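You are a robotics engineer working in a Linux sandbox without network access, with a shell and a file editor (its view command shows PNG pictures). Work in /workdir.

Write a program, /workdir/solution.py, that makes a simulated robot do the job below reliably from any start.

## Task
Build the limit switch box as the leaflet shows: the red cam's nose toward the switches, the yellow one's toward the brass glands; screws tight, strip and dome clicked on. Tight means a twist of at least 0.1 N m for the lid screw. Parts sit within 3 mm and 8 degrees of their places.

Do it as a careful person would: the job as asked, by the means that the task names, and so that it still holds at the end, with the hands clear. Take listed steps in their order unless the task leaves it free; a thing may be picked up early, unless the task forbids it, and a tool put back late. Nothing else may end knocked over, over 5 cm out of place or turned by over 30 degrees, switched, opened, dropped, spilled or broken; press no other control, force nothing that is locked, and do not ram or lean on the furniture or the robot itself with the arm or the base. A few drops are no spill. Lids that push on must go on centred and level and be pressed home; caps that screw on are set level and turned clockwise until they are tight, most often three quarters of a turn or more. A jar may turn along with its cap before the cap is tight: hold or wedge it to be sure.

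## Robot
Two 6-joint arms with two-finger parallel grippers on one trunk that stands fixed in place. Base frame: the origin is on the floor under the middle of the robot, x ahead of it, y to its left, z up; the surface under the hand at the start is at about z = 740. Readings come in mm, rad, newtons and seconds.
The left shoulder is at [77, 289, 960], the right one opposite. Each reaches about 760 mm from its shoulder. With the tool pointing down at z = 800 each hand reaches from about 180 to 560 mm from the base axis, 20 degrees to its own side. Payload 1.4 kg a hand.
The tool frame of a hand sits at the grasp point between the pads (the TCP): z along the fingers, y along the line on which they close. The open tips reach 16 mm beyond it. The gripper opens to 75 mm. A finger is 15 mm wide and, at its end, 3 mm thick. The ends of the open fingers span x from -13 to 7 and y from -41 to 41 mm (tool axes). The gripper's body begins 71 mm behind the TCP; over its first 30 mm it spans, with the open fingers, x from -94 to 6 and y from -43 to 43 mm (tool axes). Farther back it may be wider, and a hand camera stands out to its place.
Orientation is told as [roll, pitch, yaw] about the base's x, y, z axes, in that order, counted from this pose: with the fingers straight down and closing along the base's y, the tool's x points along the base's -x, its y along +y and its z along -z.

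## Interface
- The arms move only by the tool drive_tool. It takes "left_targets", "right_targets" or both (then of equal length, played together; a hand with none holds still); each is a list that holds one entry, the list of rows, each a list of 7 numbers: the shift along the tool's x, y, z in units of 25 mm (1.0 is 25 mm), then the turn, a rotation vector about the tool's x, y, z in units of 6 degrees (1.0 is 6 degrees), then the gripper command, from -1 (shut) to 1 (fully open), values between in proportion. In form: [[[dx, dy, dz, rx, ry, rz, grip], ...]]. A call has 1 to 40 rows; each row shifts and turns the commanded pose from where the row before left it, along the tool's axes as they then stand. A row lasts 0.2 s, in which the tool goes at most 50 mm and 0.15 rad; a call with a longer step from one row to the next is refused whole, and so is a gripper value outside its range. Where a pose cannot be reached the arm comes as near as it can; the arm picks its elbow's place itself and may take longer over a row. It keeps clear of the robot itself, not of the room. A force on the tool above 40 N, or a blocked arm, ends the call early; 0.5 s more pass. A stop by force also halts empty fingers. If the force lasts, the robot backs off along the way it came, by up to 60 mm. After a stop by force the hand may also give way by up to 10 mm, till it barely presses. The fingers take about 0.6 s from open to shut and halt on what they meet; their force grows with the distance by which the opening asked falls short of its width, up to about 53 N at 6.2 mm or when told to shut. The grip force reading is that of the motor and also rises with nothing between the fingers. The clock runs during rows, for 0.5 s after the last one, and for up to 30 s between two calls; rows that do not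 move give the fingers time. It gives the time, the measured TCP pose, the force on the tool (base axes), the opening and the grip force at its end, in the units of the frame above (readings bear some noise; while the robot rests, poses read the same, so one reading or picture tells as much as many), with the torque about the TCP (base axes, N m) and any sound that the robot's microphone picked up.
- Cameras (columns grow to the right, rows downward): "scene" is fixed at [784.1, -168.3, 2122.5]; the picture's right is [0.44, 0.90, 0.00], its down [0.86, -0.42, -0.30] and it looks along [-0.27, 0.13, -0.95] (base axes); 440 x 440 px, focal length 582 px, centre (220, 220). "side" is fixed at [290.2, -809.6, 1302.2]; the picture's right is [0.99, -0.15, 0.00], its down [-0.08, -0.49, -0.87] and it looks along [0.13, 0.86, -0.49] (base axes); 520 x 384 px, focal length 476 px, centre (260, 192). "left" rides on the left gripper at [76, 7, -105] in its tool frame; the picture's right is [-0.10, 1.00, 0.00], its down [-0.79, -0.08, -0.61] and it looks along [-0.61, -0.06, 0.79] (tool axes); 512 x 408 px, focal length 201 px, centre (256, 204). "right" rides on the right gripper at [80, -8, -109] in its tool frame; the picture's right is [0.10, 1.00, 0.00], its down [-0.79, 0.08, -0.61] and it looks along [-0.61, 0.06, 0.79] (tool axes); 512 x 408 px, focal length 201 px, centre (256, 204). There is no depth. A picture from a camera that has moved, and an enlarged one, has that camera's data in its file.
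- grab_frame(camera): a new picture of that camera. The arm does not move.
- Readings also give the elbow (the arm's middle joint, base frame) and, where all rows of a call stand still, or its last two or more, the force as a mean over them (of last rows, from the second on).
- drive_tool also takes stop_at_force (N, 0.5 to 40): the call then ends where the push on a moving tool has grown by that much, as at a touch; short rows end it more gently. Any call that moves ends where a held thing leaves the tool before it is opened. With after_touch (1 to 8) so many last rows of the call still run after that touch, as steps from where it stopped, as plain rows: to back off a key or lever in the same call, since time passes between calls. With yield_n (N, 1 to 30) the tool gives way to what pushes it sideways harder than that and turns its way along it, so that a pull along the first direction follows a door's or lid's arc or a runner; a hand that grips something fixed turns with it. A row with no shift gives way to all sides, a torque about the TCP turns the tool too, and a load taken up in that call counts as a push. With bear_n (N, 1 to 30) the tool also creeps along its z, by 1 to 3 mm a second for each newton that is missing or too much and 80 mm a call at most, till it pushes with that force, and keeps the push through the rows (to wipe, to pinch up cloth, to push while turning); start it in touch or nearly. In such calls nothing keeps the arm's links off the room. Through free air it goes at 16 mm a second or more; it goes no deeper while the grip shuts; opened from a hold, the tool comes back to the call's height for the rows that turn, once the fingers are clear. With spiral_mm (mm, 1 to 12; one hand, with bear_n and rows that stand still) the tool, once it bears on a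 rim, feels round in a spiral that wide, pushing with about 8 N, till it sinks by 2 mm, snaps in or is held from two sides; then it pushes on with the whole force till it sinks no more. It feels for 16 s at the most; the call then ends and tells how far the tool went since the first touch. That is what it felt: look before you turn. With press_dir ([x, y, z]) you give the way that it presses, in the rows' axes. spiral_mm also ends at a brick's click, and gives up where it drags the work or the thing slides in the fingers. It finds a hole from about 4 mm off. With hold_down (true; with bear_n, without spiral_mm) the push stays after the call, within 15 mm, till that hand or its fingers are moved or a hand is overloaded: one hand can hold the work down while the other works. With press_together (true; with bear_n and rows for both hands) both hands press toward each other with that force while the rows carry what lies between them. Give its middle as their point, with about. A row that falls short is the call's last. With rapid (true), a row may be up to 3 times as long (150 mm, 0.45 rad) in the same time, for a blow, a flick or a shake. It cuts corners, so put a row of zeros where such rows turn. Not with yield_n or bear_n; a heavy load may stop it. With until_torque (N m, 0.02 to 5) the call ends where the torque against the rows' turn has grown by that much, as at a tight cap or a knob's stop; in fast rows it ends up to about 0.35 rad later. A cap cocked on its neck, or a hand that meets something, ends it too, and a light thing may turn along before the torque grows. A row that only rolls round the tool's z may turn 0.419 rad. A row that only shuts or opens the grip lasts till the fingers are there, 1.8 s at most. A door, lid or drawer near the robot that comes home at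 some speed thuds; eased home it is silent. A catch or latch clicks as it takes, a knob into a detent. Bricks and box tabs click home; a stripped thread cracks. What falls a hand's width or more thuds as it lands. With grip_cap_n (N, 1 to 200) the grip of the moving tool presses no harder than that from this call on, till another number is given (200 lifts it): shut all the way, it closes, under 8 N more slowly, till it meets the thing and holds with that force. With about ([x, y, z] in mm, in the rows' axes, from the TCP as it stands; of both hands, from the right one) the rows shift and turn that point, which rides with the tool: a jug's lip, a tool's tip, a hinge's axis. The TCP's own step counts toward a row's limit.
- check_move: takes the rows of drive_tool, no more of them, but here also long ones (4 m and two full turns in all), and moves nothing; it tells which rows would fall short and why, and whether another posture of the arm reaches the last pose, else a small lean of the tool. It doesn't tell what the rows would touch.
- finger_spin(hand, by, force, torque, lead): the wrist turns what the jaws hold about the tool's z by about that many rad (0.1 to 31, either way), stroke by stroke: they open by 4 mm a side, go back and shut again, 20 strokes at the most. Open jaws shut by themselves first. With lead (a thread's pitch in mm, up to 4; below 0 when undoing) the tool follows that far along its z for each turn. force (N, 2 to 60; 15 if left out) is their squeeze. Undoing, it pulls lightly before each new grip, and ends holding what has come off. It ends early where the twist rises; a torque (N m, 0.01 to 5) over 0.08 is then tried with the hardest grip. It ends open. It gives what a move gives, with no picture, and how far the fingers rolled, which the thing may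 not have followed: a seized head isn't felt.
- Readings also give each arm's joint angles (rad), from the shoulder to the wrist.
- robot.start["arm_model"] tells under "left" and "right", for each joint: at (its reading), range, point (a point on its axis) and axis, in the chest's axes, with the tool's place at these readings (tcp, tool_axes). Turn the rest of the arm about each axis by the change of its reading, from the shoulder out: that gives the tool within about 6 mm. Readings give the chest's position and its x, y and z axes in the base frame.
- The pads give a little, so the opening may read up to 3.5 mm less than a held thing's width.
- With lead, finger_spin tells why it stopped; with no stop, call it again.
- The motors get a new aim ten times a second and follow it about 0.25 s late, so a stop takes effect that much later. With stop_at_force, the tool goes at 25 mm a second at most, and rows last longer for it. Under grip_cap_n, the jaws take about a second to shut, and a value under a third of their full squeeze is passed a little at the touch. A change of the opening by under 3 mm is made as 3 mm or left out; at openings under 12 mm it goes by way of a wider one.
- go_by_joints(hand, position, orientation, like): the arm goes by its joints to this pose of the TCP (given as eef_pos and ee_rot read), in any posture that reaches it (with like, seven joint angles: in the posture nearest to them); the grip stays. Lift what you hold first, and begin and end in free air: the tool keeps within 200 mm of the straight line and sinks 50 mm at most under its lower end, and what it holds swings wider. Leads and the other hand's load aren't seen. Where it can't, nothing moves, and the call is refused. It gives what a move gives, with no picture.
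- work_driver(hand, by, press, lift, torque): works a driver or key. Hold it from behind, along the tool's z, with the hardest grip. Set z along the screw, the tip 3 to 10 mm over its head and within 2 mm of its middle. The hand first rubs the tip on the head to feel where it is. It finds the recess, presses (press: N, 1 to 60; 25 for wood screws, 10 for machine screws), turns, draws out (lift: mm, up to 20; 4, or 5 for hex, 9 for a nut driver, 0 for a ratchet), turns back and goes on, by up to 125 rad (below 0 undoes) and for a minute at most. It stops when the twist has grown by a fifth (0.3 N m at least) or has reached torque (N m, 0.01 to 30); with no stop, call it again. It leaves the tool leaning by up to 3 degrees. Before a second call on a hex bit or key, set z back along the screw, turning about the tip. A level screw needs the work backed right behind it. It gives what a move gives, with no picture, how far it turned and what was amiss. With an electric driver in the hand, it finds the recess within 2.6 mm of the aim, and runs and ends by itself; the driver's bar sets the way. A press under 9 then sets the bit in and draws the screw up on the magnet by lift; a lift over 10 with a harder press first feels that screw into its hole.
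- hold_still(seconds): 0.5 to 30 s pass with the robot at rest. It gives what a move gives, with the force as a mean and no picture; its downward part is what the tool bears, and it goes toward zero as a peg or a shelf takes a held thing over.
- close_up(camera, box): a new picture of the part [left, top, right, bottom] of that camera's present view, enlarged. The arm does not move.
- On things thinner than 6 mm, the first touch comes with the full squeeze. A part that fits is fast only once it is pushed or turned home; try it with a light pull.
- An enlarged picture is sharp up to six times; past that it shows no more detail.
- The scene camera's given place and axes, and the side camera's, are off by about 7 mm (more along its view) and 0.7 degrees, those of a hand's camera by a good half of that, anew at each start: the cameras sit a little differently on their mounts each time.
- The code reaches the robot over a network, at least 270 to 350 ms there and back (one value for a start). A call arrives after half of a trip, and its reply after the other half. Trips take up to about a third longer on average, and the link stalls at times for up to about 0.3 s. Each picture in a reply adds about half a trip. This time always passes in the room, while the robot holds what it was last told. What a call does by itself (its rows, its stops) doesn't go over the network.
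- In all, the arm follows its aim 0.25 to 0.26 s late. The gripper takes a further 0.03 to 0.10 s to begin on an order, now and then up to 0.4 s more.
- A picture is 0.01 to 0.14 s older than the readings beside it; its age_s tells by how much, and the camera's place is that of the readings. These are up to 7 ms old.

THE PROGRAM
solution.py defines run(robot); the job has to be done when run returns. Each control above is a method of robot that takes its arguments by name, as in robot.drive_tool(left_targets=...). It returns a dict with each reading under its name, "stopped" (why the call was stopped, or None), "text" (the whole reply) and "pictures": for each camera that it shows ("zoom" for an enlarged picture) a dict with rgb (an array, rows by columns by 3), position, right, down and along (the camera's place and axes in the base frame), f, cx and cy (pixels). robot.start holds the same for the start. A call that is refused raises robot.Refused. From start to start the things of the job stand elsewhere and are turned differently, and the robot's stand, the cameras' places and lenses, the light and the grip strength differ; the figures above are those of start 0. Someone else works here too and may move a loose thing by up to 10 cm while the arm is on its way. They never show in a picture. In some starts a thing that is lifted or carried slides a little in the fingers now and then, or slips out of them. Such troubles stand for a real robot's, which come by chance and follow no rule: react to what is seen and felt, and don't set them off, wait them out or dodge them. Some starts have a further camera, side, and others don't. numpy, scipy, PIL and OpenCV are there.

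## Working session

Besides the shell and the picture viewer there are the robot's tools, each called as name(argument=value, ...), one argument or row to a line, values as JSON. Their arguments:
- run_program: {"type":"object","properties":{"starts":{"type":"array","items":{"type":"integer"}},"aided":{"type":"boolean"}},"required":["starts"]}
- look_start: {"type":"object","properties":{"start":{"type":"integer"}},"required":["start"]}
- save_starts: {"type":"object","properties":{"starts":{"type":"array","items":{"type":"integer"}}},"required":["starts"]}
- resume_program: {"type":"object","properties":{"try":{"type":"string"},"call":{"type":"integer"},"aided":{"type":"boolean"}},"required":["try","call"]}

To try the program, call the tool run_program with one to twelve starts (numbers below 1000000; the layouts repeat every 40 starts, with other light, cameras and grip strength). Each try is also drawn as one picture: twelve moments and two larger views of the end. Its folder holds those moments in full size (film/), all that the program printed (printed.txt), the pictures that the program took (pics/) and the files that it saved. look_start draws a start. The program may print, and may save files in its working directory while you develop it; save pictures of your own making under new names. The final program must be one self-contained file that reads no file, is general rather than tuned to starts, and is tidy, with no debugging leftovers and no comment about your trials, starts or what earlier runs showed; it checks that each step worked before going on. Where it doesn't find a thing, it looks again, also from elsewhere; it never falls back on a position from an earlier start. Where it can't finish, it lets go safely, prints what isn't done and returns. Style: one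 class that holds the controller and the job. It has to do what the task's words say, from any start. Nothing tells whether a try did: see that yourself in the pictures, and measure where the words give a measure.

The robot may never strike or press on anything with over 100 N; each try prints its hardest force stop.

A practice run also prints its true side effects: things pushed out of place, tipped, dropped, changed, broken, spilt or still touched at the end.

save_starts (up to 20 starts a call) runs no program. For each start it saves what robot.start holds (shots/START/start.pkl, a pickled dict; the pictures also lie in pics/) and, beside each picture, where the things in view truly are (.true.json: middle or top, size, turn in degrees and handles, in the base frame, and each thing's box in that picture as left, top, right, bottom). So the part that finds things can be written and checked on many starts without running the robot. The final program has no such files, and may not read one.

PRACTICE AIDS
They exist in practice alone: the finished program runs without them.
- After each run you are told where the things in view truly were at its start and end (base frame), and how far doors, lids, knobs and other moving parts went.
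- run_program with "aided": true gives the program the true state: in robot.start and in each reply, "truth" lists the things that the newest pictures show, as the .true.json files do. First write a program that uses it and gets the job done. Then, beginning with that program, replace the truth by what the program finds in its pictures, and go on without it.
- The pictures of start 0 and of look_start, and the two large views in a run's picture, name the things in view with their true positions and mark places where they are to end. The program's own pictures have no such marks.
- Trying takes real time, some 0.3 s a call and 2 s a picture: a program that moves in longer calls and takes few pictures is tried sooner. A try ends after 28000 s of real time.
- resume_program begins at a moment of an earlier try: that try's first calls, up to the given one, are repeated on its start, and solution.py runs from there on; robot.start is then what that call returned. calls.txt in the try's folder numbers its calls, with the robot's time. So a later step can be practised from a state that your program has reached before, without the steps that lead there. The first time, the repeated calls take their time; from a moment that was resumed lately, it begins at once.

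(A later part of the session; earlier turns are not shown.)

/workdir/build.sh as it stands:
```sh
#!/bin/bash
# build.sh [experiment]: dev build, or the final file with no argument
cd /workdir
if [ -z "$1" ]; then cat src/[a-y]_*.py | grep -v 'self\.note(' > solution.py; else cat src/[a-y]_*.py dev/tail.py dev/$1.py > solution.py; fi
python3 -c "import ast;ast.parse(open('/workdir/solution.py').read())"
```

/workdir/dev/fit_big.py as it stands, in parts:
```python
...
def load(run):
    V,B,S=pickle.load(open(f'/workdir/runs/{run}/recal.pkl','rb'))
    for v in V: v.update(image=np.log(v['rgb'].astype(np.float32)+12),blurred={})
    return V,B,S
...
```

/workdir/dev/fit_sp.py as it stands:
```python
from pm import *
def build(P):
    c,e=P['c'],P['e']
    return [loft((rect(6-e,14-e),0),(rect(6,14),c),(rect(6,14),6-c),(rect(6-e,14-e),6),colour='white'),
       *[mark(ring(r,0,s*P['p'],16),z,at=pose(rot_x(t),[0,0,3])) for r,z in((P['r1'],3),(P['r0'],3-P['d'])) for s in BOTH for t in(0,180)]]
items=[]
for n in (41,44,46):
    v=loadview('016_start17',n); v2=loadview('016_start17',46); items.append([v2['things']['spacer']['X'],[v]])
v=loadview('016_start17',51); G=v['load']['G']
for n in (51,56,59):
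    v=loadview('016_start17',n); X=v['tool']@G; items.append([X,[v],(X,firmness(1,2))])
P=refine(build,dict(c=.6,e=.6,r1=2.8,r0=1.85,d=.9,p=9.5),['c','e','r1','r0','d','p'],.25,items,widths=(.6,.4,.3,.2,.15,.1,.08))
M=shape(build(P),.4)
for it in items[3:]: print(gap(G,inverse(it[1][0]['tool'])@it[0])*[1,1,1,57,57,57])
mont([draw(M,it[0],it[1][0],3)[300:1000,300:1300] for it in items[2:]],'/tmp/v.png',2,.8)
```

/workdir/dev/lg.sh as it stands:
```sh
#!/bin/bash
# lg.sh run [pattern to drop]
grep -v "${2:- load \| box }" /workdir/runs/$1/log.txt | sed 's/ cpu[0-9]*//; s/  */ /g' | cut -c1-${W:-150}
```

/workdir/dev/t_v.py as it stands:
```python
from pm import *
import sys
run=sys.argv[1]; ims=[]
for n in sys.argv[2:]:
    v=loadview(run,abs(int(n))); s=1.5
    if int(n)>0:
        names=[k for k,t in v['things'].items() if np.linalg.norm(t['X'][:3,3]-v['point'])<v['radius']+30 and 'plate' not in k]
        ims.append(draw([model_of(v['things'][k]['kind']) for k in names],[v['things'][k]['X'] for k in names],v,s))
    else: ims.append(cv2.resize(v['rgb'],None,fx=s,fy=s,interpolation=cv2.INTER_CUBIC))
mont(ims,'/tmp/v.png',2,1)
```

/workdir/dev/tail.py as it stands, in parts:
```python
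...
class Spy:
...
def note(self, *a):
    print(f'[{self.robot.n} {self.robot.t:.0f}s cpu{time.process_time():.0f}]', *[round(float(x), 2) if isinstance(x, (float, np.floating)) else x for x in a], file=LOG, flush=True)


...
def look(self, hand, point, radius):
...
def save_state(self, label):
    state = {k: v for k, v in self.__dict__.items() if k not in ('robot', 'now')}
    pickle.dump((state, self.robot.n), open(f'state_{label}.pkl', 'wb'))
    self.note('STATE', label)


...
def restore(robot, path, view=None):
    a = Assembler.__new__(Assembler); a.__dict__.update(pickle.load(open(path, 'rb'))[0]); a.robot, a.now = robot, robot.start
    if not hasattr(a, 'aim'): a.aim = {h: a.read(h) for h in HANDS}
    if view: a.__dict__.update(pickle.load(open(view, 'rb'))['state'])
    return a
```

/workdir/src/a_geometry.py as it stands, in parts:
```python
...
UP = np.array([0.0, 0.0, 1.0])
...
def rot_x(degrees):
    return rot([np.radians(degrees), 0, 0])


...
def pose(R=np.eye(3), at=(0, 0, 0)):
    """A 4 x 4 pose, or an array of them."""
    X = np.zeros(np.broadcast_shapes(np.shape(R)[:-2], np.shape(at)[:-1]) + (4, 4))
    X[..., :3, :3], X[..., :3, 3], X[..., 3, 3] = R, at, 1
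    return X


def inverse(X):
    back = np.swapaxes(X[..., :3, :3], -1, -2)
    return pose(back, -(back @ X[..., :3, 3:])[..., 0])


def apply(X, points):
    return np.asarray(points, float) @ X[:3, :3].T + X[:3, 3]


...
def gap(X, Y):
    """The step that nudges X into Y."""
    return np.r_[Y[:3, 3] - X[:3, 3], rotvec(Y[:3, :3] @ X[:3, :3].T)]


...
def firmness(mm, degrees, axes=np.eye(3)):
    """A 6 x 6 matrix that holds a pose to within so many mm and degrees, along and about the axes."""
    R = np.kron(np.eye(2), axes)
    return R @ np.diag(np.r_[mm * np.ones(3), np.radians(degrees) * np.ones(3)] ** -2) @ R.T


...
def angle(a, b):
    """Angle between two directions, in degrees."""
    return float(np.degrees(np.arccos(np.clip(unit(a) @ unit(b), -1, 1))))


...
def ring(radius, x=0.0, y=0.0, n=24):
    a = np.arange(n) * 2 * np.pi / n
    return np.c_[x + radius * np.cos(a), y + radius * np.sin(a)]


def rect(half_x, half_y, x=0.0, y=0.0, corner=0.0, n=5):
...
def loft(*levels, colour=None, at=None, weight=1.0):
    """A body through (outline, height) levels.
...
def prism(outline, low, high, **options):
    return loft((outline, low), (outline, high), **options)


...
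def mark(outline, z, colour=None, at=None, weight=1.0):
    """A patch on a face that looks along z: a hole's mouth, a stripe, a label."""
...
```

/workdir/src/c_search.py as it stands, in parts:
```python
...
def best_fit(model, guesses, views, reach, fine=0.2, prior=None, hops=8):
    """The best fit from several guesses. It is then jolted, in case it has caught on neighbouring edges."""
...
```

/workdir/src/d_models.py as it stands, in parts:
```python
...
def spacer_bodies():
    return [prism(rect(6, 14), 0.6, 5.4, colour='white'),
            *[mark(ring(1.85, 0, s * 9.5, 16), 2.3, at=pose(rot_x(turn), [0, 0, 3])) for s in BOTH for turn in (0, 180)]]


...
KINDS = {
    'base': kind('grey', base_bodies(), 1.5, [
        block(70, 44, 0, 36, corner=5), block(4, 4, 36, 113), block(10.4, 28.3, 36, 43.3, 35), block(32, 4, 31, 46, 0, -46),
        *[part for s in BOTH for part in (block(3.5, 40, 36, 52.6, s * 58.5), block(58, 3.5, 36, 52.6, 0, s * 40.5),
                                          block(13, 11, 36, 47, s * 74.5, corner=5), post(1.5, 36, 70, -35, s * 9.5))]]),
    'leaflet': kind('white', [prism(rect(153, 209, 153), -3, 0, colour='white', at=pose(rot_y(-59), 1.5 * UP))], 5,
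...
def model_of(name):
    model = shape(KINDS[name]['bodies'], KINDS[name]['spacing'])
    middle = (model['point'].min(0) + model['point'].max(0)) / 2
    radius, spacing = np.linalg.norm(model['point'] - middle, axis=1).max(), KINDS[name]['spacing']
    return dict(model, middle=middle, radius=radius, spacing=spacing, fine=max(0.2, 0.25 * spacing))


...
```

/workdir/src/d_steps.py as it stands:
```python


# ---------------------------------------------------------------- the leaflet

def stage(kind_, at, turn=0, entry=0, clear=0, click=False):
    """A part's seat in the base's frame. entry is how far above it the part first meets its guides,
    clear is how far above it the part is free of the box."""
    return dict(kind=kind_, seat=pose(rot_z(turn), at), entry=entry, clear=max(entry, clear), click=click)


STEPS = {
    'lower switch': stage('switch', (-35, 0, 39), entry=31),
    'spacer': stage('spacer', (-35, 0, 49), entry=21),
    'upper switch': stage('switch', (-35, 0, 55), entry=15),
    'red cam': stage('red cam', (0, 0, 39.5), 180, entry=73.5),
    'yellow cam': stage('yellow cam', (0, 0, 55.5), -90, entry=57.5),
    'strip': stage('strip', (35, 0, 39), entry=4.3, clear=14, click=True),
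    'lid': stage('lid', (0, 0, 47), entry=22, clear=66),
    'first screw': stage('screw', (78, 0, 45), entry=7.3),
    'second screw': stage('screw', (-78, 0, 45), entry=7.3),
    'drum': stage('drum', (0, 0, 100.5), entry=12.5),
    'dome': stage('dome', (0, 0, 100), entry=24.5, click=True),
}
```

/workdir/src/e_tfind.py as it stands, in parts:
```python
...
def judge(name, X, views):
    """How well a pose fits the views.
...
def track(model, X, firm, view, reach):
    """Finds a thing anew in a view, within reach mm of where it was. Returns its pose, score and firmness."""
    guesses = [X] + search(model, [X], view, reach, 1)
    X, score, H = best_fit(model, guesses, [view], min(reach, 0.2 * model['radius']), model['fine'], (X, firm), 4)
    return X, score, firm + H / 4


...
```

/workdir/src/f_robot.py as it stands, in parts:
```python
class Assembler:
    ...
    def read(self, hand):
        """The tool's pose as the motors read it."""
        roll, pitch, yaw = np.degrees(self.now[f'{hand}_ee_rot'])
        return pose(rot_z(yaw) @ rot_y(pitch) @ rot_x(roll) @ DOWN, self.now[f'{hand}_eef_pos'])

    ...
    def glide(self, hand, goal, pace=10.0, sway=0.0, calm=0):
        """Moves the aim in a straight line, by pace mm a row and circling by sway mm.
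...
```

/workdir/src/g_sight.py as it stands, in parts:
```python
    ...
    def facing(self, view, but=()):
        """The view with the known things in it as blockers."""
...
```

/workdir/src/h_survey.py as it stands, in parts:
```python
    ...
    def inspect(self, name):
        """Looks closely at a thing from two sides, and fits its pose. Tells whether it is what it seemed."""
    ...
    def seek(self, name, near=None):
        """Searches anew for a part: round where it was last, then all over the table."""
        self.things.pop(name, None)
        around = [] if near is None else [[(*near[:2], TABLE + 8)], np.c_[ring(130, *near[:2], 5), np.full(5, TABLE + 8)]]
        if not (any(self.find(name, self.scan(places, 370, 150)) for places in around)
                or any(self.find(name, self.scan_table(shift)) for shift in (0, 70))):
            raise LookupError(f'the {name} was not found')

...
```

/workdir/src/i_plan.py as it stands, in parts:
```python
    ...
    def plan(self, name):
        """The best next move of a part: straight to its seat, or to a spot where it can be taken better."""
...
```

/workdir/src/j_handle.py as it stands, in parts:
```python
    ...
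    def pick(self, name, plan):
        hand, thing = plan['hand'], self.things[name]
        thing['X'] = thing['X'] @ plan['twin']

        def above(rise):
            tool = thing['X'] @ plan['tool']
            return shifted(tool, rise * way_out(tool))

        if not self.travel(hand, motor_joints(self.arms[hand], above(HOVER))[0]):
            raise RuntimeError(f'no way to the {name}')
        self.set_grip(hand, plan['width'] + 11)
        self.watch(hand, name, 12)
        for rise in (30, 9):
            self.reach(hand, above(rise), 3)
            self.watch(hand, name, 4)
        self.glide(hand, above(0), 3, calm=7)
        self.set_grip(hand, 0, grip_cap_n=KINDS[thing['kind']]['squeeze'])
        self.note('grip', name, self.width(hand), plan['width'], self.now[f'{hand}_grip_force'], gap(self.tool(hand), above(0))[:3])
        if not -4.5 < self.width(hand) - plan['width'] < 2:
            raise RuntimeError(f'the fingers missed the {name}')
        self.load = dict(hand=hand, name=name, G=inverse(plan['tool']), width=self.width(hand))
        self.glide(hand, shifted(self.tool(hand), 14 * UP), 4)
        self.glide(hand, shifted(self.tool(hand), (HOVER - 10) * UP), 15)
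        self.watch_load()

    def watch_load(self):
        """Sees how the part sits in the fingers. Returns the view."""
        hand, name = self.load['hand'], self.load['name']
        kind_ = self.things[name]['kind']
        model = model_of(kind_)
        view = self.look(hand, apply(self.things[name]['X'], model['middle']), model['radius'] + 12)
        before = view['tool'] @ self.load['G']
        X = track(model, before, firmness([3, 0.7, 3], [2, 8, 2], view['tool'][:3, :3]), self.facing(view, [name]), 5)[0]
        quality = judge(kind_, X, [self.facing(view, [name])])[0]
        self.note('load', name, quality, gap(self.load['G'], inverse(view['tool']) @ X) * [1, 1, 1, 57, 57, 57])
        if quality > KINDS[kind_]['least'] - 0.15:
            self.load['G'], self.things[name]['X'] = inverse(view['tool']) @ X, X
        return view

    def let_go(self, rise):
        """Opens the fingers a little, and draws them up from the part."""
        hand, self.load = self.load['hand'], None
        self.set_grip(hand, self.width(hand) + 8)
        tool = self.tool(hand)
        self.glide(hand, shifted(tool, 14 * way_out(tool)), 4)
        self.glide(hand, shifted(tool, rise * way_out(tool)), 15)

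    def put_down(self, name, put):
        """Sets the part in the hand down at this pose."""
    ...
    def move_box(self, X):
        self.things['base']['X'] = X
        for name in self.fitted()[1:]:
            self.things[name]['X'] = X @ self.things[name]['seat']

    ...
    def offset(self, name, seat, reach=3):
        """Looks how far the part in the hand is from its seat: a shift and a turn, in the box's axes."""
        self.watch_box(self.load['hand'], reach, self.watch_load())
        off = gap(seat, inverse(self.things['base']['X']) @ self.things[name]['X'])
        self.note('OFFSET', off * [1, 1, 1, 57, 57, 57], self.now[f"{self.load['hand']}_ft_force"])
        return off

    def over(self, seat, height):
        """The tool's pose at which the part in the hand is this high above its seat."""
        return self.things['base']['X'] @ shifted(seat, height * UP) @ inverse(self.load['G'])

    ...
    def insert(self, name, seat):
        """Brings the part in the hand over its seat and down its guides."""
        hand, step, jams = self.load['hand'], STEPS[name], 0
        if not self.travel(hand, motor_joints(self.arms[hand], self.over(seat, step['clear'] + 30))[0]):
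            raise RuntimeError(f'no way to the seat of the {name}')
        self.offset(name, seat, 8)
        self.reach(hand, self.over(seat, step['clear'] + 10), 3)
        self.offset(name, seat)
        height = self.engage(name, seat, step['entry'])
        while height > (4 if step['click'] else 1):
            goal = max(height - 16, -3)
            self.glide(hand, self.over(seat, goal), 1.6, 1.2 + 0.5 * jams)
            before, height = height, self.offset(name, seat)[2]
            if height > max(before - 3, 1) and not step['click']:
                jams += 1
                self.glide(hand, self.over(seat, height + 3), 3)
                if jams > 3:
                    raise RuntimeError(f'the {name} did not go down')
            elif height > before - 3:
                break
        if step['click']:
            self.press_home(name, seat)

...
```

View /tmp/v.png

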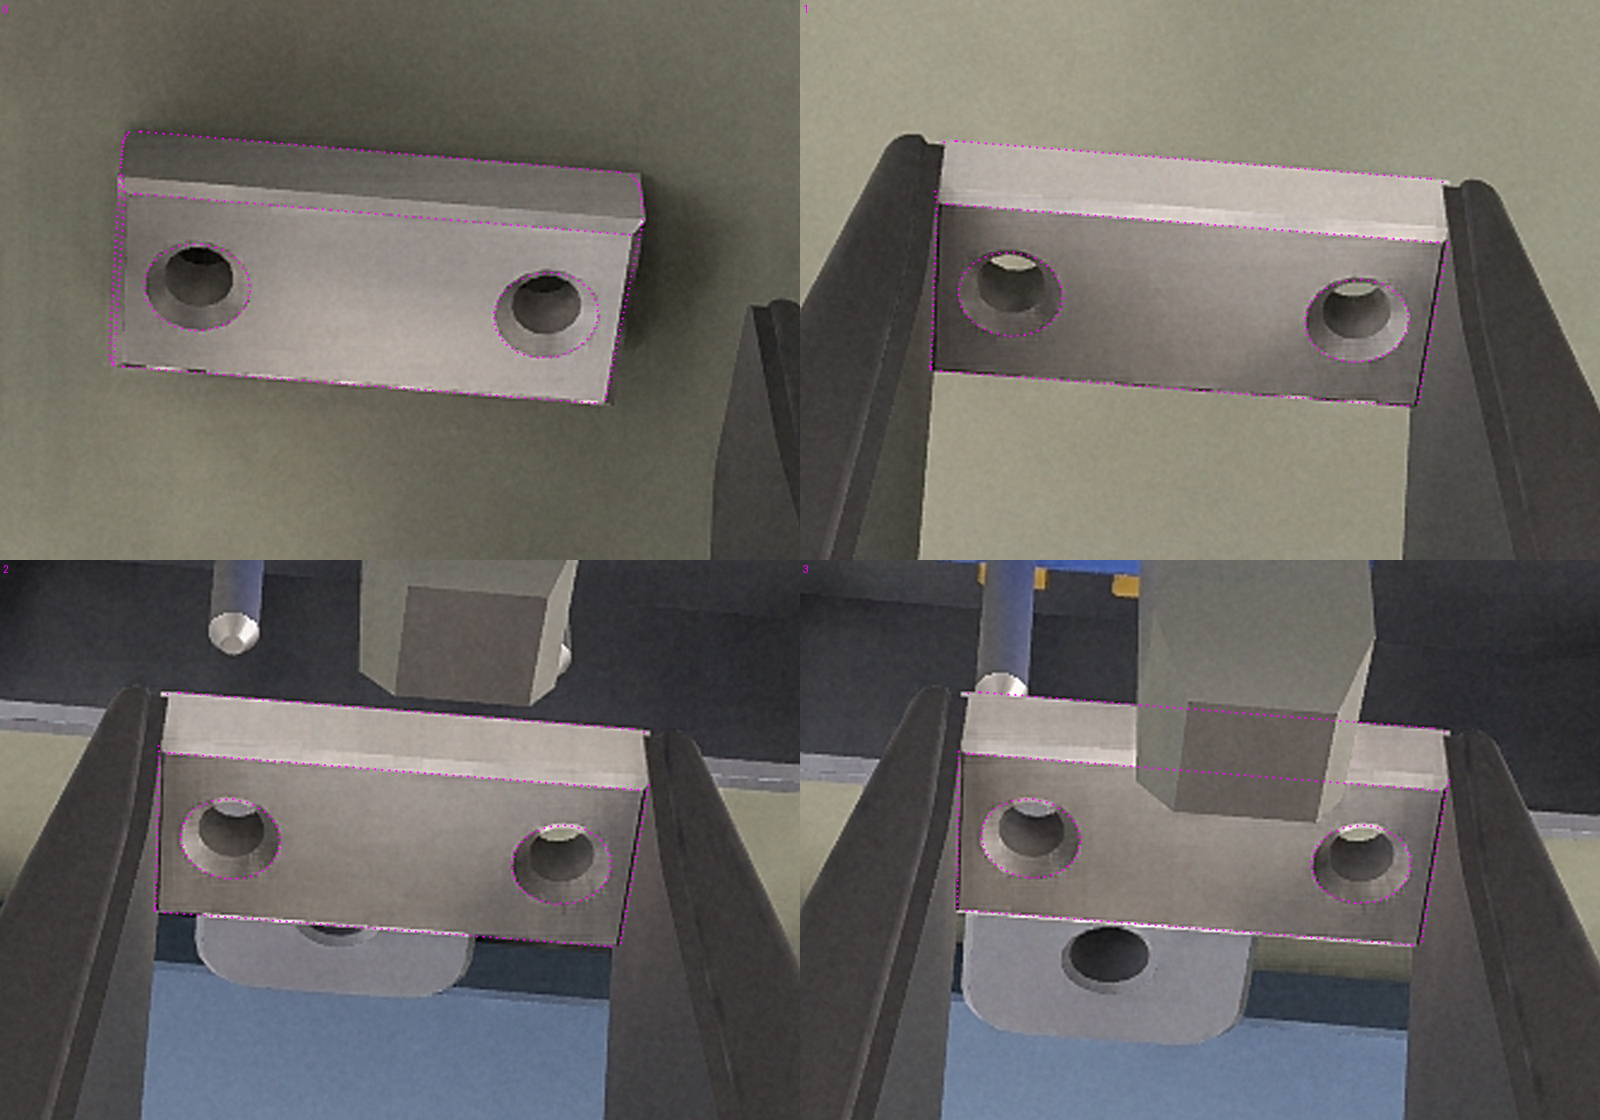

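```bash
cd /workdir/dev; export OMP_NUM_THREADS=1 OPENBLAS_NUM_THREADS=1; sed -i "s/c,e=P\['c'\],P\['e'\]/c=e=P['c']/; s/\['c','e','r1','r0','d','p'\]/['c','r1']/; s/^mont/#mont/" fit_sp.py; python3 fit_sp.py; cd ..; python3 - <<'E'
p='src/d_models.py'; s=open(p).read()
s=s.replace("""    return [prism(rect(6, 14), 0.6, 5.4, colour='white'),
            *[mark(ring(1.85, 0, s * 9.5, 16), 2.3, at=pose(rot_x(turn), [0, 0, 3])) for s in BOTH for turn in (0, 180)]]""",
"""    return [loft((rect(5.4, 13.4), 0), (rect(6, 14), 0.6), (rect(6, 14), 5.4), (rect(5.4, 13.4), 6), colour='white'),
            *[mark(ring(2.86, 0, s * 9.5, 16), 3, at=pose(rot_x(turn), [0, 0, 3]), weight=2.0)
              for s in BOTH for turn in (0, 180)]]""")
open(p,'w').write(s)
p='src/j_handle.py'; s=open(p).read()
a=s.index("    def watch_load"); b=s.index("    def let_go")
s=s[:a]+'''    def watch_load(self):
        """Sees how the part sits in the fingers: as it was taken, or else as it has slid. Returns the view."""
        hand, name = self.load['hand'], self.load['name']
        kind_ = self.things[name]['kind']
        model = model_of(kind_)
        view = self.look(hand, apply(self.things[name]['X'], model['middle']), model['radius'] + 12)
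        seen, axes, taken = self.facing(view, [name]), view['tool'][:3, :3], view['tool'] @ self.load['taken']
        held = best_fit(model, [taken], [seen], 2, model['fine'], (taken, firmness([1, 0.5, 1], [1.2, 3, 1.2], axes)), 2)[0]
        slid = track(model, taken, firmness([5, 0.7, 5], [2, 12, 2], axes), seen, 9)[0]
        quality, other = (judge(kind_, X, [seen])[0] for X in (held, slid))
        self.note('load', name, quality, other, gap(self.load['taken'], inverse(view['tool']) @ held) * [1, 1, 1, 57, 57, 57])
        if other > max(quality + 0.07, KINDS[kind_]['least'] - 0.1):
            self.note('SLID', gap(self.load['taken'], inverse(view['tool']) @ slid) * [1, 1, 1, 57, 57, 57])
            quality, held, self.load['taken'] = other, slid, inverse(view['tool']) @ slid
        if quality > KINDS[kind_]['least'] - 0.2:
            self.load['G'], self.things[name]['X'] = inverse(view['tool']) @ held, held
        return view

'''+s[b:]
s=s.replace("G=inverse(plan['tool']), width","G=inverse(plan['tool']), taken=inverse(plan['tool']), width")
open(p,'w').write(s)
E
cat > dev/exp3.py <<'E'


def run(robot):
    robot = Spy(robot); a = restore(robot, '/workdir/runs/016_start17/state_lower_switch.pkl')
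    try:
        for name in list(STEPS)[:8]:
            if 'seat' in a.things[name]: continue
            a.tag = name
            for k in range(3):
                p = a.plan(name); a.note('PLAN', name, p['hand'], p['cost'], 'put' in p, p['width'], angle((p.get('seat', p.get('put')) @ p['tool'])[:3, 2], -UP))
                a.pick(name, p)
                if 'seat' in p: break
                a.put_down(name, p['put'])
                if not a.inspect(name): a.seek(name, p['put'][:3, 3])
            a.insert(name, p['seat']); a.let_go(STEPS[name]['clear'] + 30)
            a.things[name]['seat'] = p['seat']; a.move_box(a.things['base']['X']); save_state(a, name.replace(' ', '_'))
    except Exception:
        a.note(traceback.format_exc()); print('FAILED')
E
./build.sh exp3
```

```text
{'c': 0.54, 'e': 0.6, 'r1': 2.85, 'r0': 1.85, 'd': 0.9, 'p': 9.5}
[ 0.03 -0.03 -1.13  0.01  0.68  0.05]
[ 0.04 -0.06 -1.15 -0.95  0.94 -0.46]
[-0.11 -0.06 -0.88 -1.44  1.39 -0.77]
```

resume_program(
  try="016_start17",
  call=202,
)

```text
start 17: the program ran to its end; ended at 543 s after 48 calls; force stops 0; side effects: sb spacer is still touched; picture: runs/017_start17/film.png
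truly, at the start (base frame, mm): switch box base middle [361.0, -59.0, 796.0], turned -90.0 degrees; micro switch middle [361.0, 192.0, 756.0], turned -90.0 degrees; micro switch middle [382.0, 122.0, 753.0], turned -77.0 degrees; switch spacer middle [268.0, 19.0, 743.0], turned -84.0 degrees; red cam middle [240.0, 257.0, 748.0], turned 65.0 degrees; yellow cam middle [490.0, 276.0, 750.0], turned 104.0 degrees; switch box lid middle [466.0, -313.0, 777.0], turned -22.0 degrees; beacon drum middle [524.0, -143.0, 752.0], turned -148.0 degrees; terminal strip middle [412.0, -192.0, 748.0], turned -120.0 degrees; lid screw middle [438.0, -12.0, 744.0], turned 139.0 degrees; lid screw middle [479.0, -201.0, 744.0], turned 94.0 degrees; clear dome middle [246.0, -365.0, 755.0], turned 134.0 degrees; electric cross screwdriver middle [535.0, 163.0, 899.0], turned -91.0 degrees; way bar (green end pushed in: it drives in; red: o middle [531.0, 163.0, 848.0], slid to 5.0 (shut -5.0, open 5.0); electric cross screwdriver shaft middle [536.0, 163.0, 795.0], turned to 0.0 degrees (shut 0.0, open 360.0); leaflet middle [727.0, -102.0, 873.0], turned -102.0 degrees
truly, at the end (base frame, mm): switch box base middle [361.0, -59.0, 796.0], turned -90.0 degrees; micro switch middle [364.0, -28.0, 785.0], turned -90.0 degrees; micro switch middle [382.0, 122.0, 753.0], turned -77.0 degrees; switch spacer middle [363.0, -24.0, 793.0], turned -91.0 degrees; red cam middle [240.0, 257.0, 748.0], turned 65.0 degrees; yellow cam middle [490.0, 276.0, 750.0], turned 104.0 degrees; switch box lid middle [466.0, -313.0, 777.0], turned -22.0 degrees; beacon drum middle [524.0, -143.0, 752.0], turned -148.0 degrees; terminal strip middle [412.0, -192.0, 748.0], turned -120.0 degrees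; lid screw middle [438.0, -12.0, 744.0], turned 139.0 degrees; clear dome middle [246.0, -365.0, 755.0], turned 134.0 degrees; way bar (green end pushed in: it drives in; red: o middle [531.0, 163.0, 848.0], slid to 5.0 (shut -5.0, open 5.0); electric cross screwdriver shaft middle [536.0, 163.0, 795.0], turned to 0.0 degrees (shut 0.0, open 360.0); electric cross screwdriver middle [535.0, 163.0, 899.0], turned -91.0 degrees; leaflet middle [727.0, -102.0, 873.0], turned -102.0 degrees
truly, parts that move: way bar (green end pushed in: it drives in; red: o slides from -5 (shut) to 5 (open) mm: 5 at the start, 5 to 5 on the way, 5 at the end; electric cross screwdriver shaft turns from 0 (shut) to 360 (open) degrees: 0 at the start, 0 to 0 on the way, 0 at the end
FAILED
```

```bash
cd /workdir; dev/lg.sh 017_start17 ' box 0.[67]' | head -50
```

```text
[0 0s] PLAN spacer right 1.57 False 28 0.0
[4 474s] watch spacer 1.0 0.93 [1.25 3.09 3.09]
[7 482s] watch spacer 1.02 0.21 [-0.58 0.52 -0.24]
[9 486s] watch spacer 0.97 0.21 [ 0.36 0.3 -0.5 ]
 [11] drive_tool {'grip_cap_n': 30} None 
[11 491s] grip spacer 27.3 28 30.5 [-0.28 -0.02 0.61]
[14 495s] load spacer 0.93 0.93 [-0.09 -0.03 -0.24 -0.47 0.1 0.69]
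[16 498s] load spacer 1.07 1.07 [-0.1 -0.01 -0.21 -0.5 0.13 0.69]
[17 498s] OFFSET [ 0.39 0.11 49.91 0.14 -0.93 0.04] [-2.0, -2.0, -0.2]
[19 502s] load spacer 1.03 1.03 [-0.07 -0.02 -0.26 -0.46 0.26 0.72]
[20 502s] OFFSET [-0.35 -0.45 32.12 0.25 -0.26 0.05] [-1.2, -0.9, 0.3]
[22 507s] load spacer 1.05 1.05 [-0. -0.02 -0.39 -0.42 0.14 0.79]
[23 507s] OFFSET [ 1.01 -1.78 23.17 0.05 0.05 0.01] [-0.3, -1.0, 0.3]
[25 511s] load spacer 1.05 1.05 [-0.02 -0.01 -0.35 -0.43 0.35 0.77]
[26 511s] OFFSET [-0.36 0.34 26.05 0.02 -0.22 0.19] [0.6, -0.6, 0.5]
[28 517s] load spacer 1.1 1.11 [-0.08 -0.01 -0.28 -0.49 0.1 0.69]
[29 517s] OFFSET [ 0.35 -0.26 15.69 -0.15 0.26 -0.14] [0.3, 1.8, 0.6]
[31 522s] load spacer 0.84 0.84 [ 0. -0.05 -0.4 -0.32 -0.11 0.75]
[32 522s] OFFSET [ 0.57 -0.09 1.13 -0.17 0.35 -0.35] [0.8, 0.1, 0.4]
[34 525s] load spacer 0.9 0.89 [-0.01 -0.03 -0.38 -0.35 -0.06 0.75]
[35 525s] OFFSET [ 0.54 -0.04 1.13 -0.18 0.29 -0.35] [-0.8, -1.2, 0.4]
[38 530s] load spacer 0.91 0.91 [ 0.06 -0.02 -0.47 -0.29 0.21 0.72]
[39 530s] OFFSET [ 0.06 -0.32 1.18 -0.1 -0.11 -0.25] [-0.3, -0.7, 2.1]
[42 535s] load spacer 0.89 0.88 [ 0.01 -0.02 -0.37 -0.3 0.25 0.69]
[43 535s] OFFSET [-0.12 -0.27 1.1 -0.09 0.05 -0.09] [1.4, 0.6, 2.1]
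[46 540s] load spacer 0.91 0.9 [ 0.21 0.03 -0.71 -0.23 0.11 0.72]
[47 540s] OFFSET [ 0.23 0.03 1.41 -0.07 0.11 -0.18] [3.1, 3.6, 1.4]
[48 543s] Traceback (most recent call last):
 File "solution.py", line 1922, in run
 a.insert(name, p['seat']); a.let_go(STEPS[name]['clear'] + 30)
 ~~~~~~~~^^^^^^^^^^^^^^^^^
 File "solution.py", line 1808, in insert
 raise RuntimeError(f'the {name} did not go down')
RuntimeError: the spacer did not go down
```

```bash
cd /workdir; python3 - <<'E'
p='src/d_steps.py'; s=open(p).read()
s=s.replace("(-35, 0, 39), entry=31","(-35, 0, 40), entry=30").replace("(-35, 0, 49), entry=21","(-35, 0, 50), entry=20").replace("(-35, 0, 55), entry=15","(-35, 0, 56), entry=14")
s=s.replace("(0, 0, 39.5), 180, entry=73.5","(0, 0, 40), 180, entry=73").replace("(0, 0, 55.5), -90, entry=57.5","(0, 0, 56), -90, entry=57")
open(p,'w').write(s)
p='src/j_handle.py'; s=open(p).read()
a=s.index("        while height > (4 if"); b=s.index("        if step['click']:\n            self.press_home")
s=s[:a]+'''        while height > 1.2:
            self.glide(hand, self.over(seat, max(height - 18, -3)), 1.6, 1.2 + 0.5 * jams)
            before, height = height, self.offset(name, seat)[2]
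            if height > before - 1:
                if height < (6 if step['click'] else 2.2):
                    break
                jams += 1
                self.glide(hand, self.over(seat, height + 3), 3)
                if jams > 3:
                    raise RuntimeError(f'the {name} did not go down')
'''+s[b:]
open(p,'w').write(s)
E
sed -i "s#^    try:#    a.things['lower switch']['seat'][2, 3] = 40\n    try:#" dev/exp3.py; ./build.sh exp3
```

```text
(no output)
```

resume_program(
  try="016_start17",
  call=202,
)

```text
start 17: the program ran to its end; ended at 953 s after 248 calls; force stops 0; side effects: sb strip is still touched; picture: runs/018_start17/film.png
truly, at the start (base frame, mm): switch box base middle [361.0, -59.0, 796.0], turned -90.0 degrees; micro switch middle [361.0, 192.0, 756.0], turned -90.0 degrees; micro switch middle [382.0, 122.0, 753.0], turned -77.0 degrees; switch spacer middle [268.0, 19.0, 743.0], turned -84.0 degrees; red cam middle [240.0, 257.0, 748.0], turned 65.0 degrees; yellow cam middle [490.0, 276.0, 750.0], turned 104.0 degrees; switch box lid middle [466.0, -313.0, 777.0], turned -22.0 degrees; beacon drum middle [524.0, -143.0, 752.0], turned -148.0 degrees; terminal strip middle [412.0, -192.0, 748.0], turned -120.0 degrees; lid screw middle [438.0, -12.0, 744.0], turned 139.0 degrees; lid screw middle [479.0, -201.0, 744.0], turned 94.0 degrees; clear dome middle [246.0, -365.0, 755.0], turned 134.0 degrees; electric cross screwdriver middle [535.0, 163.0, 899.0], turned -91.0 degrees; way bar (green end pushed in: it drives in; red: o middle [531.0, 163.0, 848.0], slid to 5.0 (shut -5.0, open 5.0); electric cross screwdriver shaft middle [536.0, 163.0, 795.0], turned to 0.0 degrees (shut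 0.0, open 360.0); leaflet middle [727.0, -102.0, 873.0], turned -102.0 degrees
truly, at the end (base frame, mm): switch box base middle [361.0, -59.0, 796.0], turned -90.0 degrees; micro switch middle [364.0, -28.0, 785.0], turned -90.0 degrees; micro switch middle [364.0, -28.0, 801.0], turned -90.0 degrees; switch spacer middle [364.0, -25.0, 793.0], turned -90.0 degrees; red cam middle [363.0, -56.0, 788.0], turned 91.0 degrees; yellow cam middle [361.0, -59.0, 804.0], turned 179.0 degrees; switch box lid middle [466.0, -313.0, 777.0], turned -22.0 degrees; beacon drum middle [524.0, -143.0, 752.0], turned -148.0 degrees; terminal strip middle [363.0, -94.0, 788.0], turned -90.0 degrees; lid screw middle [438.0, -12.0, 744.0], turned 139.0 degrees; lid screw middle [479.0, -201.0, 744.0], turned 94.0 degrees; clear dome middle [246.0, -365.0, 755.0], turned 134.0 degrees; electric cross screwdriver shaft middle [536.0, 163.0, 795.0], turned to 0.0 degrees (shut 0.0, open 360.0); way bar (green end pushed in: it drives in; red: o middle [531.0, 163.0, 848.0], slid to 5.0 (shut -5.0, open 5.0); electric cross screwdriver middle [535.0, 163.0, 899.0], turned -91.0 degrees; leaflet middle [727.0, -102.0, 873.0], turned -102.0 degrees
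truly, parts that move: way bar (green end pushed in: it drives in; red: o slides from -5 (shut) to 5 (open) mm: 5 at the start, 5 to 5 on the way, 5 at the end; electric cross screwdriver shaft turns from 0 (shut) to 360 (open) degrees: 0 at the start, 0 to 0 on the way, 0 at the end
FAILED
```

```bash
cd /workdir; dev/lg.sh 018_start17 ' box 0.[67]\| load \|grip_cap' | tail -n +12 | W=130 cut -c1-130
```

```text
[36 531s] STATE spacer
[36 531s] PLAN upper switch left 1.48 False 28 15.0
[40 545s] watch upper switch 1.24 0.75 [-0.9 -0.13 -4.92]
[42 550s] watch upper switch 1.23 0.22 [ 0.54 0.39 -0.59]
[44 554s] watch upper switch 1.21 0.14 [ 0.17 -0.34 -0.14]
[46 560s] grip upper switch 27.3 28 30.7 [0.34 0.48 0.65]
[52 567s] OFFSET [-1.13 0.92 47.1 0.35 0.44 0.09] [-2.1, 1.5, -1.0]
[55 572s] OFFSET [ 1.52 -0.49 23.39 0.19 0.17 -0.07] [0.0, -0.3, -0.4]
[58 576s] OFFSET [ 1.33 -1.22 18.62 -0.06 0.15 -0.28] [-0.4, 1.0, 0.7]
[61 581s] OFFSET [-0.14 0.41 17.17 -0.25 -0.33 -0.08] [-0.5, 0.2, 1.1]
[64 586s] OFFSET [-0.46 -0.1 8.9 -0.19 -0.57 -0.01] [-0.2, 0.7, 0.2]
[67 590s] OFFSET [ 0.2 -0.37 0.01 -0.03 -0.12 0.23] [-0.9, 0.4, 0.1]
[70 597s] STATE upper_switch
[70 597s] PLAN red cam left 0.63 False 23 15.0
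[73 606s] watch red cam 1.12 1.44 [ 0.98 -5.22 -7.48]
[75 610s] watch red cam 1.13 0.17 [ 0.44 -0.34 -0.73]
[77 615s] watch red cam 1.13 0.15 [-0.07 -0.7 -0.41]
[79 621s] grip red cam 21.6 23 25.6 [ 0.42 -0.64 0.27]
[85 629s] OFFSET [ 1.05 -1.13 103.33 1.5 -2.89 -0.45] [0.4, -0.1, -0.3]
[88 634s] OFFSET [-0.23 -0.45 82.59 -2.17 2.66 0.28] [0.0, -0.1, 0.9]
[92 642s] OFFSET [ 0.18 -0.34 77.61 0.35 0.11 -0.29] [-2.4, 4.0, -1.0]
[95 648s] OFFSET [ 1.49 -1.46 71.17 -0.04 -0.36 -0.3 ] [-2.0, 1.7, -0.6]
[98 652s] OFFSET [ 0.16 0.32 57.12 1.53 -1.11 -0.3 ] [0.1, -0.8, 0.1]
[101 657s] OFFSET [-0.05 -0.21 42.46 -1.63 0.79 0.15] [0.0, -0.8, -0.3]
[104 661s] OFFSET [ 0.29 0.04 30.64 -0.32 -0.07 0.45] [-2.4, 1.7, 1.2]
[107 666s] OFFSET [ 0.3 0.19 30.31 0.05 -0.09 0.46] [-3.2, 3.1, 4.8]
[111 673s] OFFSET [ 0.26 0.35 30.37 0.26 -0.11 0.49] [-1.3, 3.2, 5.9]
[115 681s] OFFSET [ 0.72 0.19 14.41 -0.19 0.03 -0.42] [0.2, 0.6, 0.8]
[118 686s] OFFSET [ 2.22 0.68 -0.51 1.62 -5.95 1.04] [-1.3, -0.1, -1.0]
[121 693s] STATE red_cam
[121 693s] PLAN yellow cam left 9.83 True 28 26.16
[124 720s] watch yellow cam 1.07 0.95 [ 1.62 3.5 -0.63]
[126 725s] watch yellow cam 1.12 0.39 [ 0.05 -0.38 -0.09]
[128 729s] watch yellow cam 1.08 0.23 [ 0.15 -0.56 0.26]
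[130 735s] grip yellow cam 26.5 28 30.4 [-0.62 0.12 -0.72]
[138 754s] lower 5 5.31 [1.9, 0.0, 0.2]
[139 756s] lower 2 2.88 [-0.3, -0.2, -0.3]
[140 758s] lower -1 -0.06 [-0.1, 0.1, -0.4]
[141 760s] lower -4 -2.16 [0.8, 0.2, 0.5]
[142 762s] lower -7 -4.24 [-1.2, 0.7, 1.6]
[143 763s] lower -10 -4.36 [0.5, 0.7, 2.1]
[151 779s] inspect yellow cam 1.04 [393.4 176.53 752.51] -154.78 1.01
[151 779s] PLAN yellow cam left 1.28 False 28 15.0
[154 788s] watch yellow cam 1.08 1.45 [ 2.25 -2.85 -0.3 ]
[156 793s] watch yellow cam 1.06 0.16 [ 0.22 0.22 -0.23]
[158 797s] watch yellow cam 1.06 0.15 [-0.01 -0.71 0.02]
[160 802s] grip yellow cam 26.5 28 25.6 [0.3 0.62 0.28]
[166 810s] OFFSET [ 0.2 -3.1 87.64 0.05 -0.83 0.08] [-4.1, 4.5, -1.5]
[169 815s] OFFSET [ 1.42 -1.35 67.71 -0.3 -0.53 0.05] [0.3, 0.3, -0.5]
[172 819s] OFFSET [-0.92 -0.49 60.57 -0.08 0.38 -0.34] [-3.3, 4.1, -0.8]
[176 827s] OFFSET [-0.06 0.13 61.3 0.07 -0.09 0.16] [0.9, 1.0, 0.6]
[179 833s] OFFSET [ 0.63 -0.12 52.88 -0.16 -0.2 -0.27] [0.2, -0.4, 0.9]
[182 837s] OFFSET [ 0.14 0.05 38.2 -0.29 -0.34 -0.43] [-0.7, 0.3, -0.3]
[185 842s] OFFSET [ 0.49 0.33 23.51 -0.39 -0.48 0.03] [-0.5, 0.3, 0.1]
[188 846s] OFFSET [-0.17 0.19 8.29 -0.17 -0.38 -0.14] [0.7, 0.2, -0.6]
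[191 850s] OFFSET [ 0.28 0.21 -0.64 0.05 -0.37 0.06] [-0.4, 0.5, 0.1]
[194 856s] STATE yellow_cam
[194 856s] PLAN strip right 1.55 False 48 15.0
[198 870s] watch strip 1.08 0.13 [-0.41 1.82 0.49]
[200 875s] watch strip 1.1 0.19 [ 0.62 -0.12 -0.53]
[202 879s] watch strip 1.1 0.04 [ 0.35 0.11 -0.19]
[204 885s] grip strip 47.0 48 30.4 [0.35 0.57 0.08]
[210 892s] OFFSET [ 2.5 -1.85 43.2 0.25 -0.83 -0.26] [-0.3, 0.3, -0.2]
[213 897s] OFFSET [ 0.17 -1.64 21.69 -0.01 -0.3 0.25] [0.2, 0.3, -0.8]
[216 901s] OFFSET [ 0.35 -0.97 6.74 -0.1 0.09 -0.09] [0.0, -0.9, 0.6]
[219 906s] OFFSET [-0.95 0.37 9.05 -0.19 0.24 0.03] [-0.3, 0.6, -1.3]
[222 910s] OFFSET [ 0.1 0.1 8.49 0.31 -0.05 -0.06] [1.4, 1.3, -0.2]
[225 916s] OFFSET [-0. 0.25 1.98 0.15 -0.04 0.19] [-0.7, -0.9, 2.1]
[228 919s] OFFSET [ 0.15 0.33 2.02 0.28 -0.34 -0.01] [0.1, -1.8, 2.7]
[229 924s] press 8 [0.4, 0.4, 7.5] [-0.4 -0.2 -0.5 -0.11 0.11 0.2 ]
[232 926s] OFFSET [ 0.17 0.31 1.95 -0.05 0.12 0.22] [-0.8, -0.3, -0.3]
[233 931s] press 14 [-0.9, -0.2, 12.6] [ 0.1 -1.1 -1.3 -0.17 0.28 0.07]
[236 932s] OFFSET [ 0.23 0.33 2.07 -0.34 0.01 0.52] [-1.4, 0.4, 0.8]
 [237] drive_tool {} None heard: snap
[237 937s] press 20 [1.6, 0.3, 17.3] [-1.2 -0.6 -2.7 -0.29 0.28 0.12]
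[240 939s] OFFSET [ 0.27 -0.14 0.75 -0.42 -0.4 1.03] [-1.1, 0.0, 1.3]
[241 944s] press 26 [-1.2, -0.9, 26.2] [-1.6 -1.6 -2.2 -0.34 0.55 0.19]
[244 945s] OFFSET [ 0.29 -0.2 0.79 -0.44 -0.39 1.02] [-2.7, -1.5, 2.4]
[245 950s] press 32 [0.6, -1.1, 25.7] [-4.2 -3.4 -6.2 -0.86 1.05 0.19]
[248 952s] OFFSET [ 0.25 -0.18 0.78 -0.49 -0.41 1.1 ] [1.5, 0.5, 1.8]
[248 952s] Traceback (most recent call last):
 File "solution.py", line 1922, in run
 a.insert(name, p['seat']); a.let_go(STEPS[name]['clear'] + 30)
 ~~~~~~~~^^^^^^^^^^^^^^^^^
 File "solution.py", line 1811, in insert
 self.press_home(name, seat)
 ~~~~~~~~~~~~~~~^^^^^^^^^^^^
 File "solution.py", line 1829, in press_home
 raise RuntimeError(f'the {name} did not click home')
RuntimeError: the strip did not click home
```

```bash
cd /workdir; dev/lg.sh 018_start17 ' box 0.[67]\|grip_cap' | grep 'load red\|SLID\|load yel\| box ' | cut -c1-130; cd dev;  python3 t_v.py 018_start17 84 94 106 117
```

```text
[82 625s] load red cam 1.07 1.06 [ 0.48 -0.05 -0.32 0.74 3.07 1.03]
[84 629s] load red cam 1.11 1.06 [ 0.08 0.01 -0.15 -0.1 -0.05 1.61]
[87 634s] load red cam 1.07 1.06 [ 0.61 -0.05 -0.46 0.88 3.15 1.04]
[91 642s] load red cam 1.06 1.07 [ 0.57 -0.08 -0.41 0.83 3.16 1.27]
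[94 648s] load red cam 1.07 1.07 [ 0.61 -0.1 -0.42 0.86 3.2 1.31]
[97 652s] load red cam 1.05 1.09 [ 0.64 0. -0.62 -0.29 1.93 1.75]
[100 657s] load red cam 1.09 1.07 [ 0.73 -0.08 -0.5 1.21 3.47 0.98]
[103 661s] load red cam 1.09 1.07 [ 0.75 -0.05 -0.43 1.12 3.89 0.98]
[106 666s] load red cam 1.1 1.08 [ 0.82 -0.05 -0.46 1.11 4.3 1.01]
[110 673s] load red cam 1.07 1.08 [ 0.87 -0.04 -0.48 1.09 4.61 0.99]
[114 681s] load red cam 1.07 1.06 [ 0.6 -0.14 -0.15 1.28 4.85 1.14]
[117 686s] load red cam 0.78 0.8 [-0.6 -0.25 0.93 0.82 -1.18 0.17]
[133 738s] load yellow cam 1.08 1.08 [ 1.44 -0.07 -0.42 -0.16 0.01 0.07]
[135 744s] load yellow cam 1.08 1.08 [ 1.66 -0.1 -0.54 0.05 0.21 0.25]
[163 806s] load yellow cam 1.06 1.06 [-0.6 -0.23 0.47 -0.09 -0.35 0.79]
[165 810s] load yellow cam 1.09 1.09 [-0.7 -0.22 0.65 -0.12 -0.6 0.64]
[168 815s] load yellow cam 1.08 1.08 [-0.64 -0.19 0.57 -0.03 -0.52 0.55]
[171 819s] load yellow cam 1.08 1.08 [-0.52 -0.24 0.4 0.02 -0.34 0.76]
[175 827s] load yellow cam 1.08 1.08 [-0.55 -0.25 0.43 0.06 -0.39 0.77]
[178 833s] load yellow cam 1.08 1.08 [-0.47 -0.23 0.34 -0.05 -0.31 0.78]
[181 837s] load yellow cam 1.1 1.11 [-0.34 -0.18 0.05 0.25 -0.45 0.91]
[184 842s] load yellow cam 1.1 1.1 [-0.37 -0.13 0.14 0.31 -0.51 0.58]
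[187 846s] load yellow cam 1.1 1.09 [-0.27 -0.1 0.05 0.41 -0.35 0.65]
[190 850s] load yellow cam 1.09 1.09 [-0.33 -0.14 0.12 0.13 -0.31 0.5 ]
```

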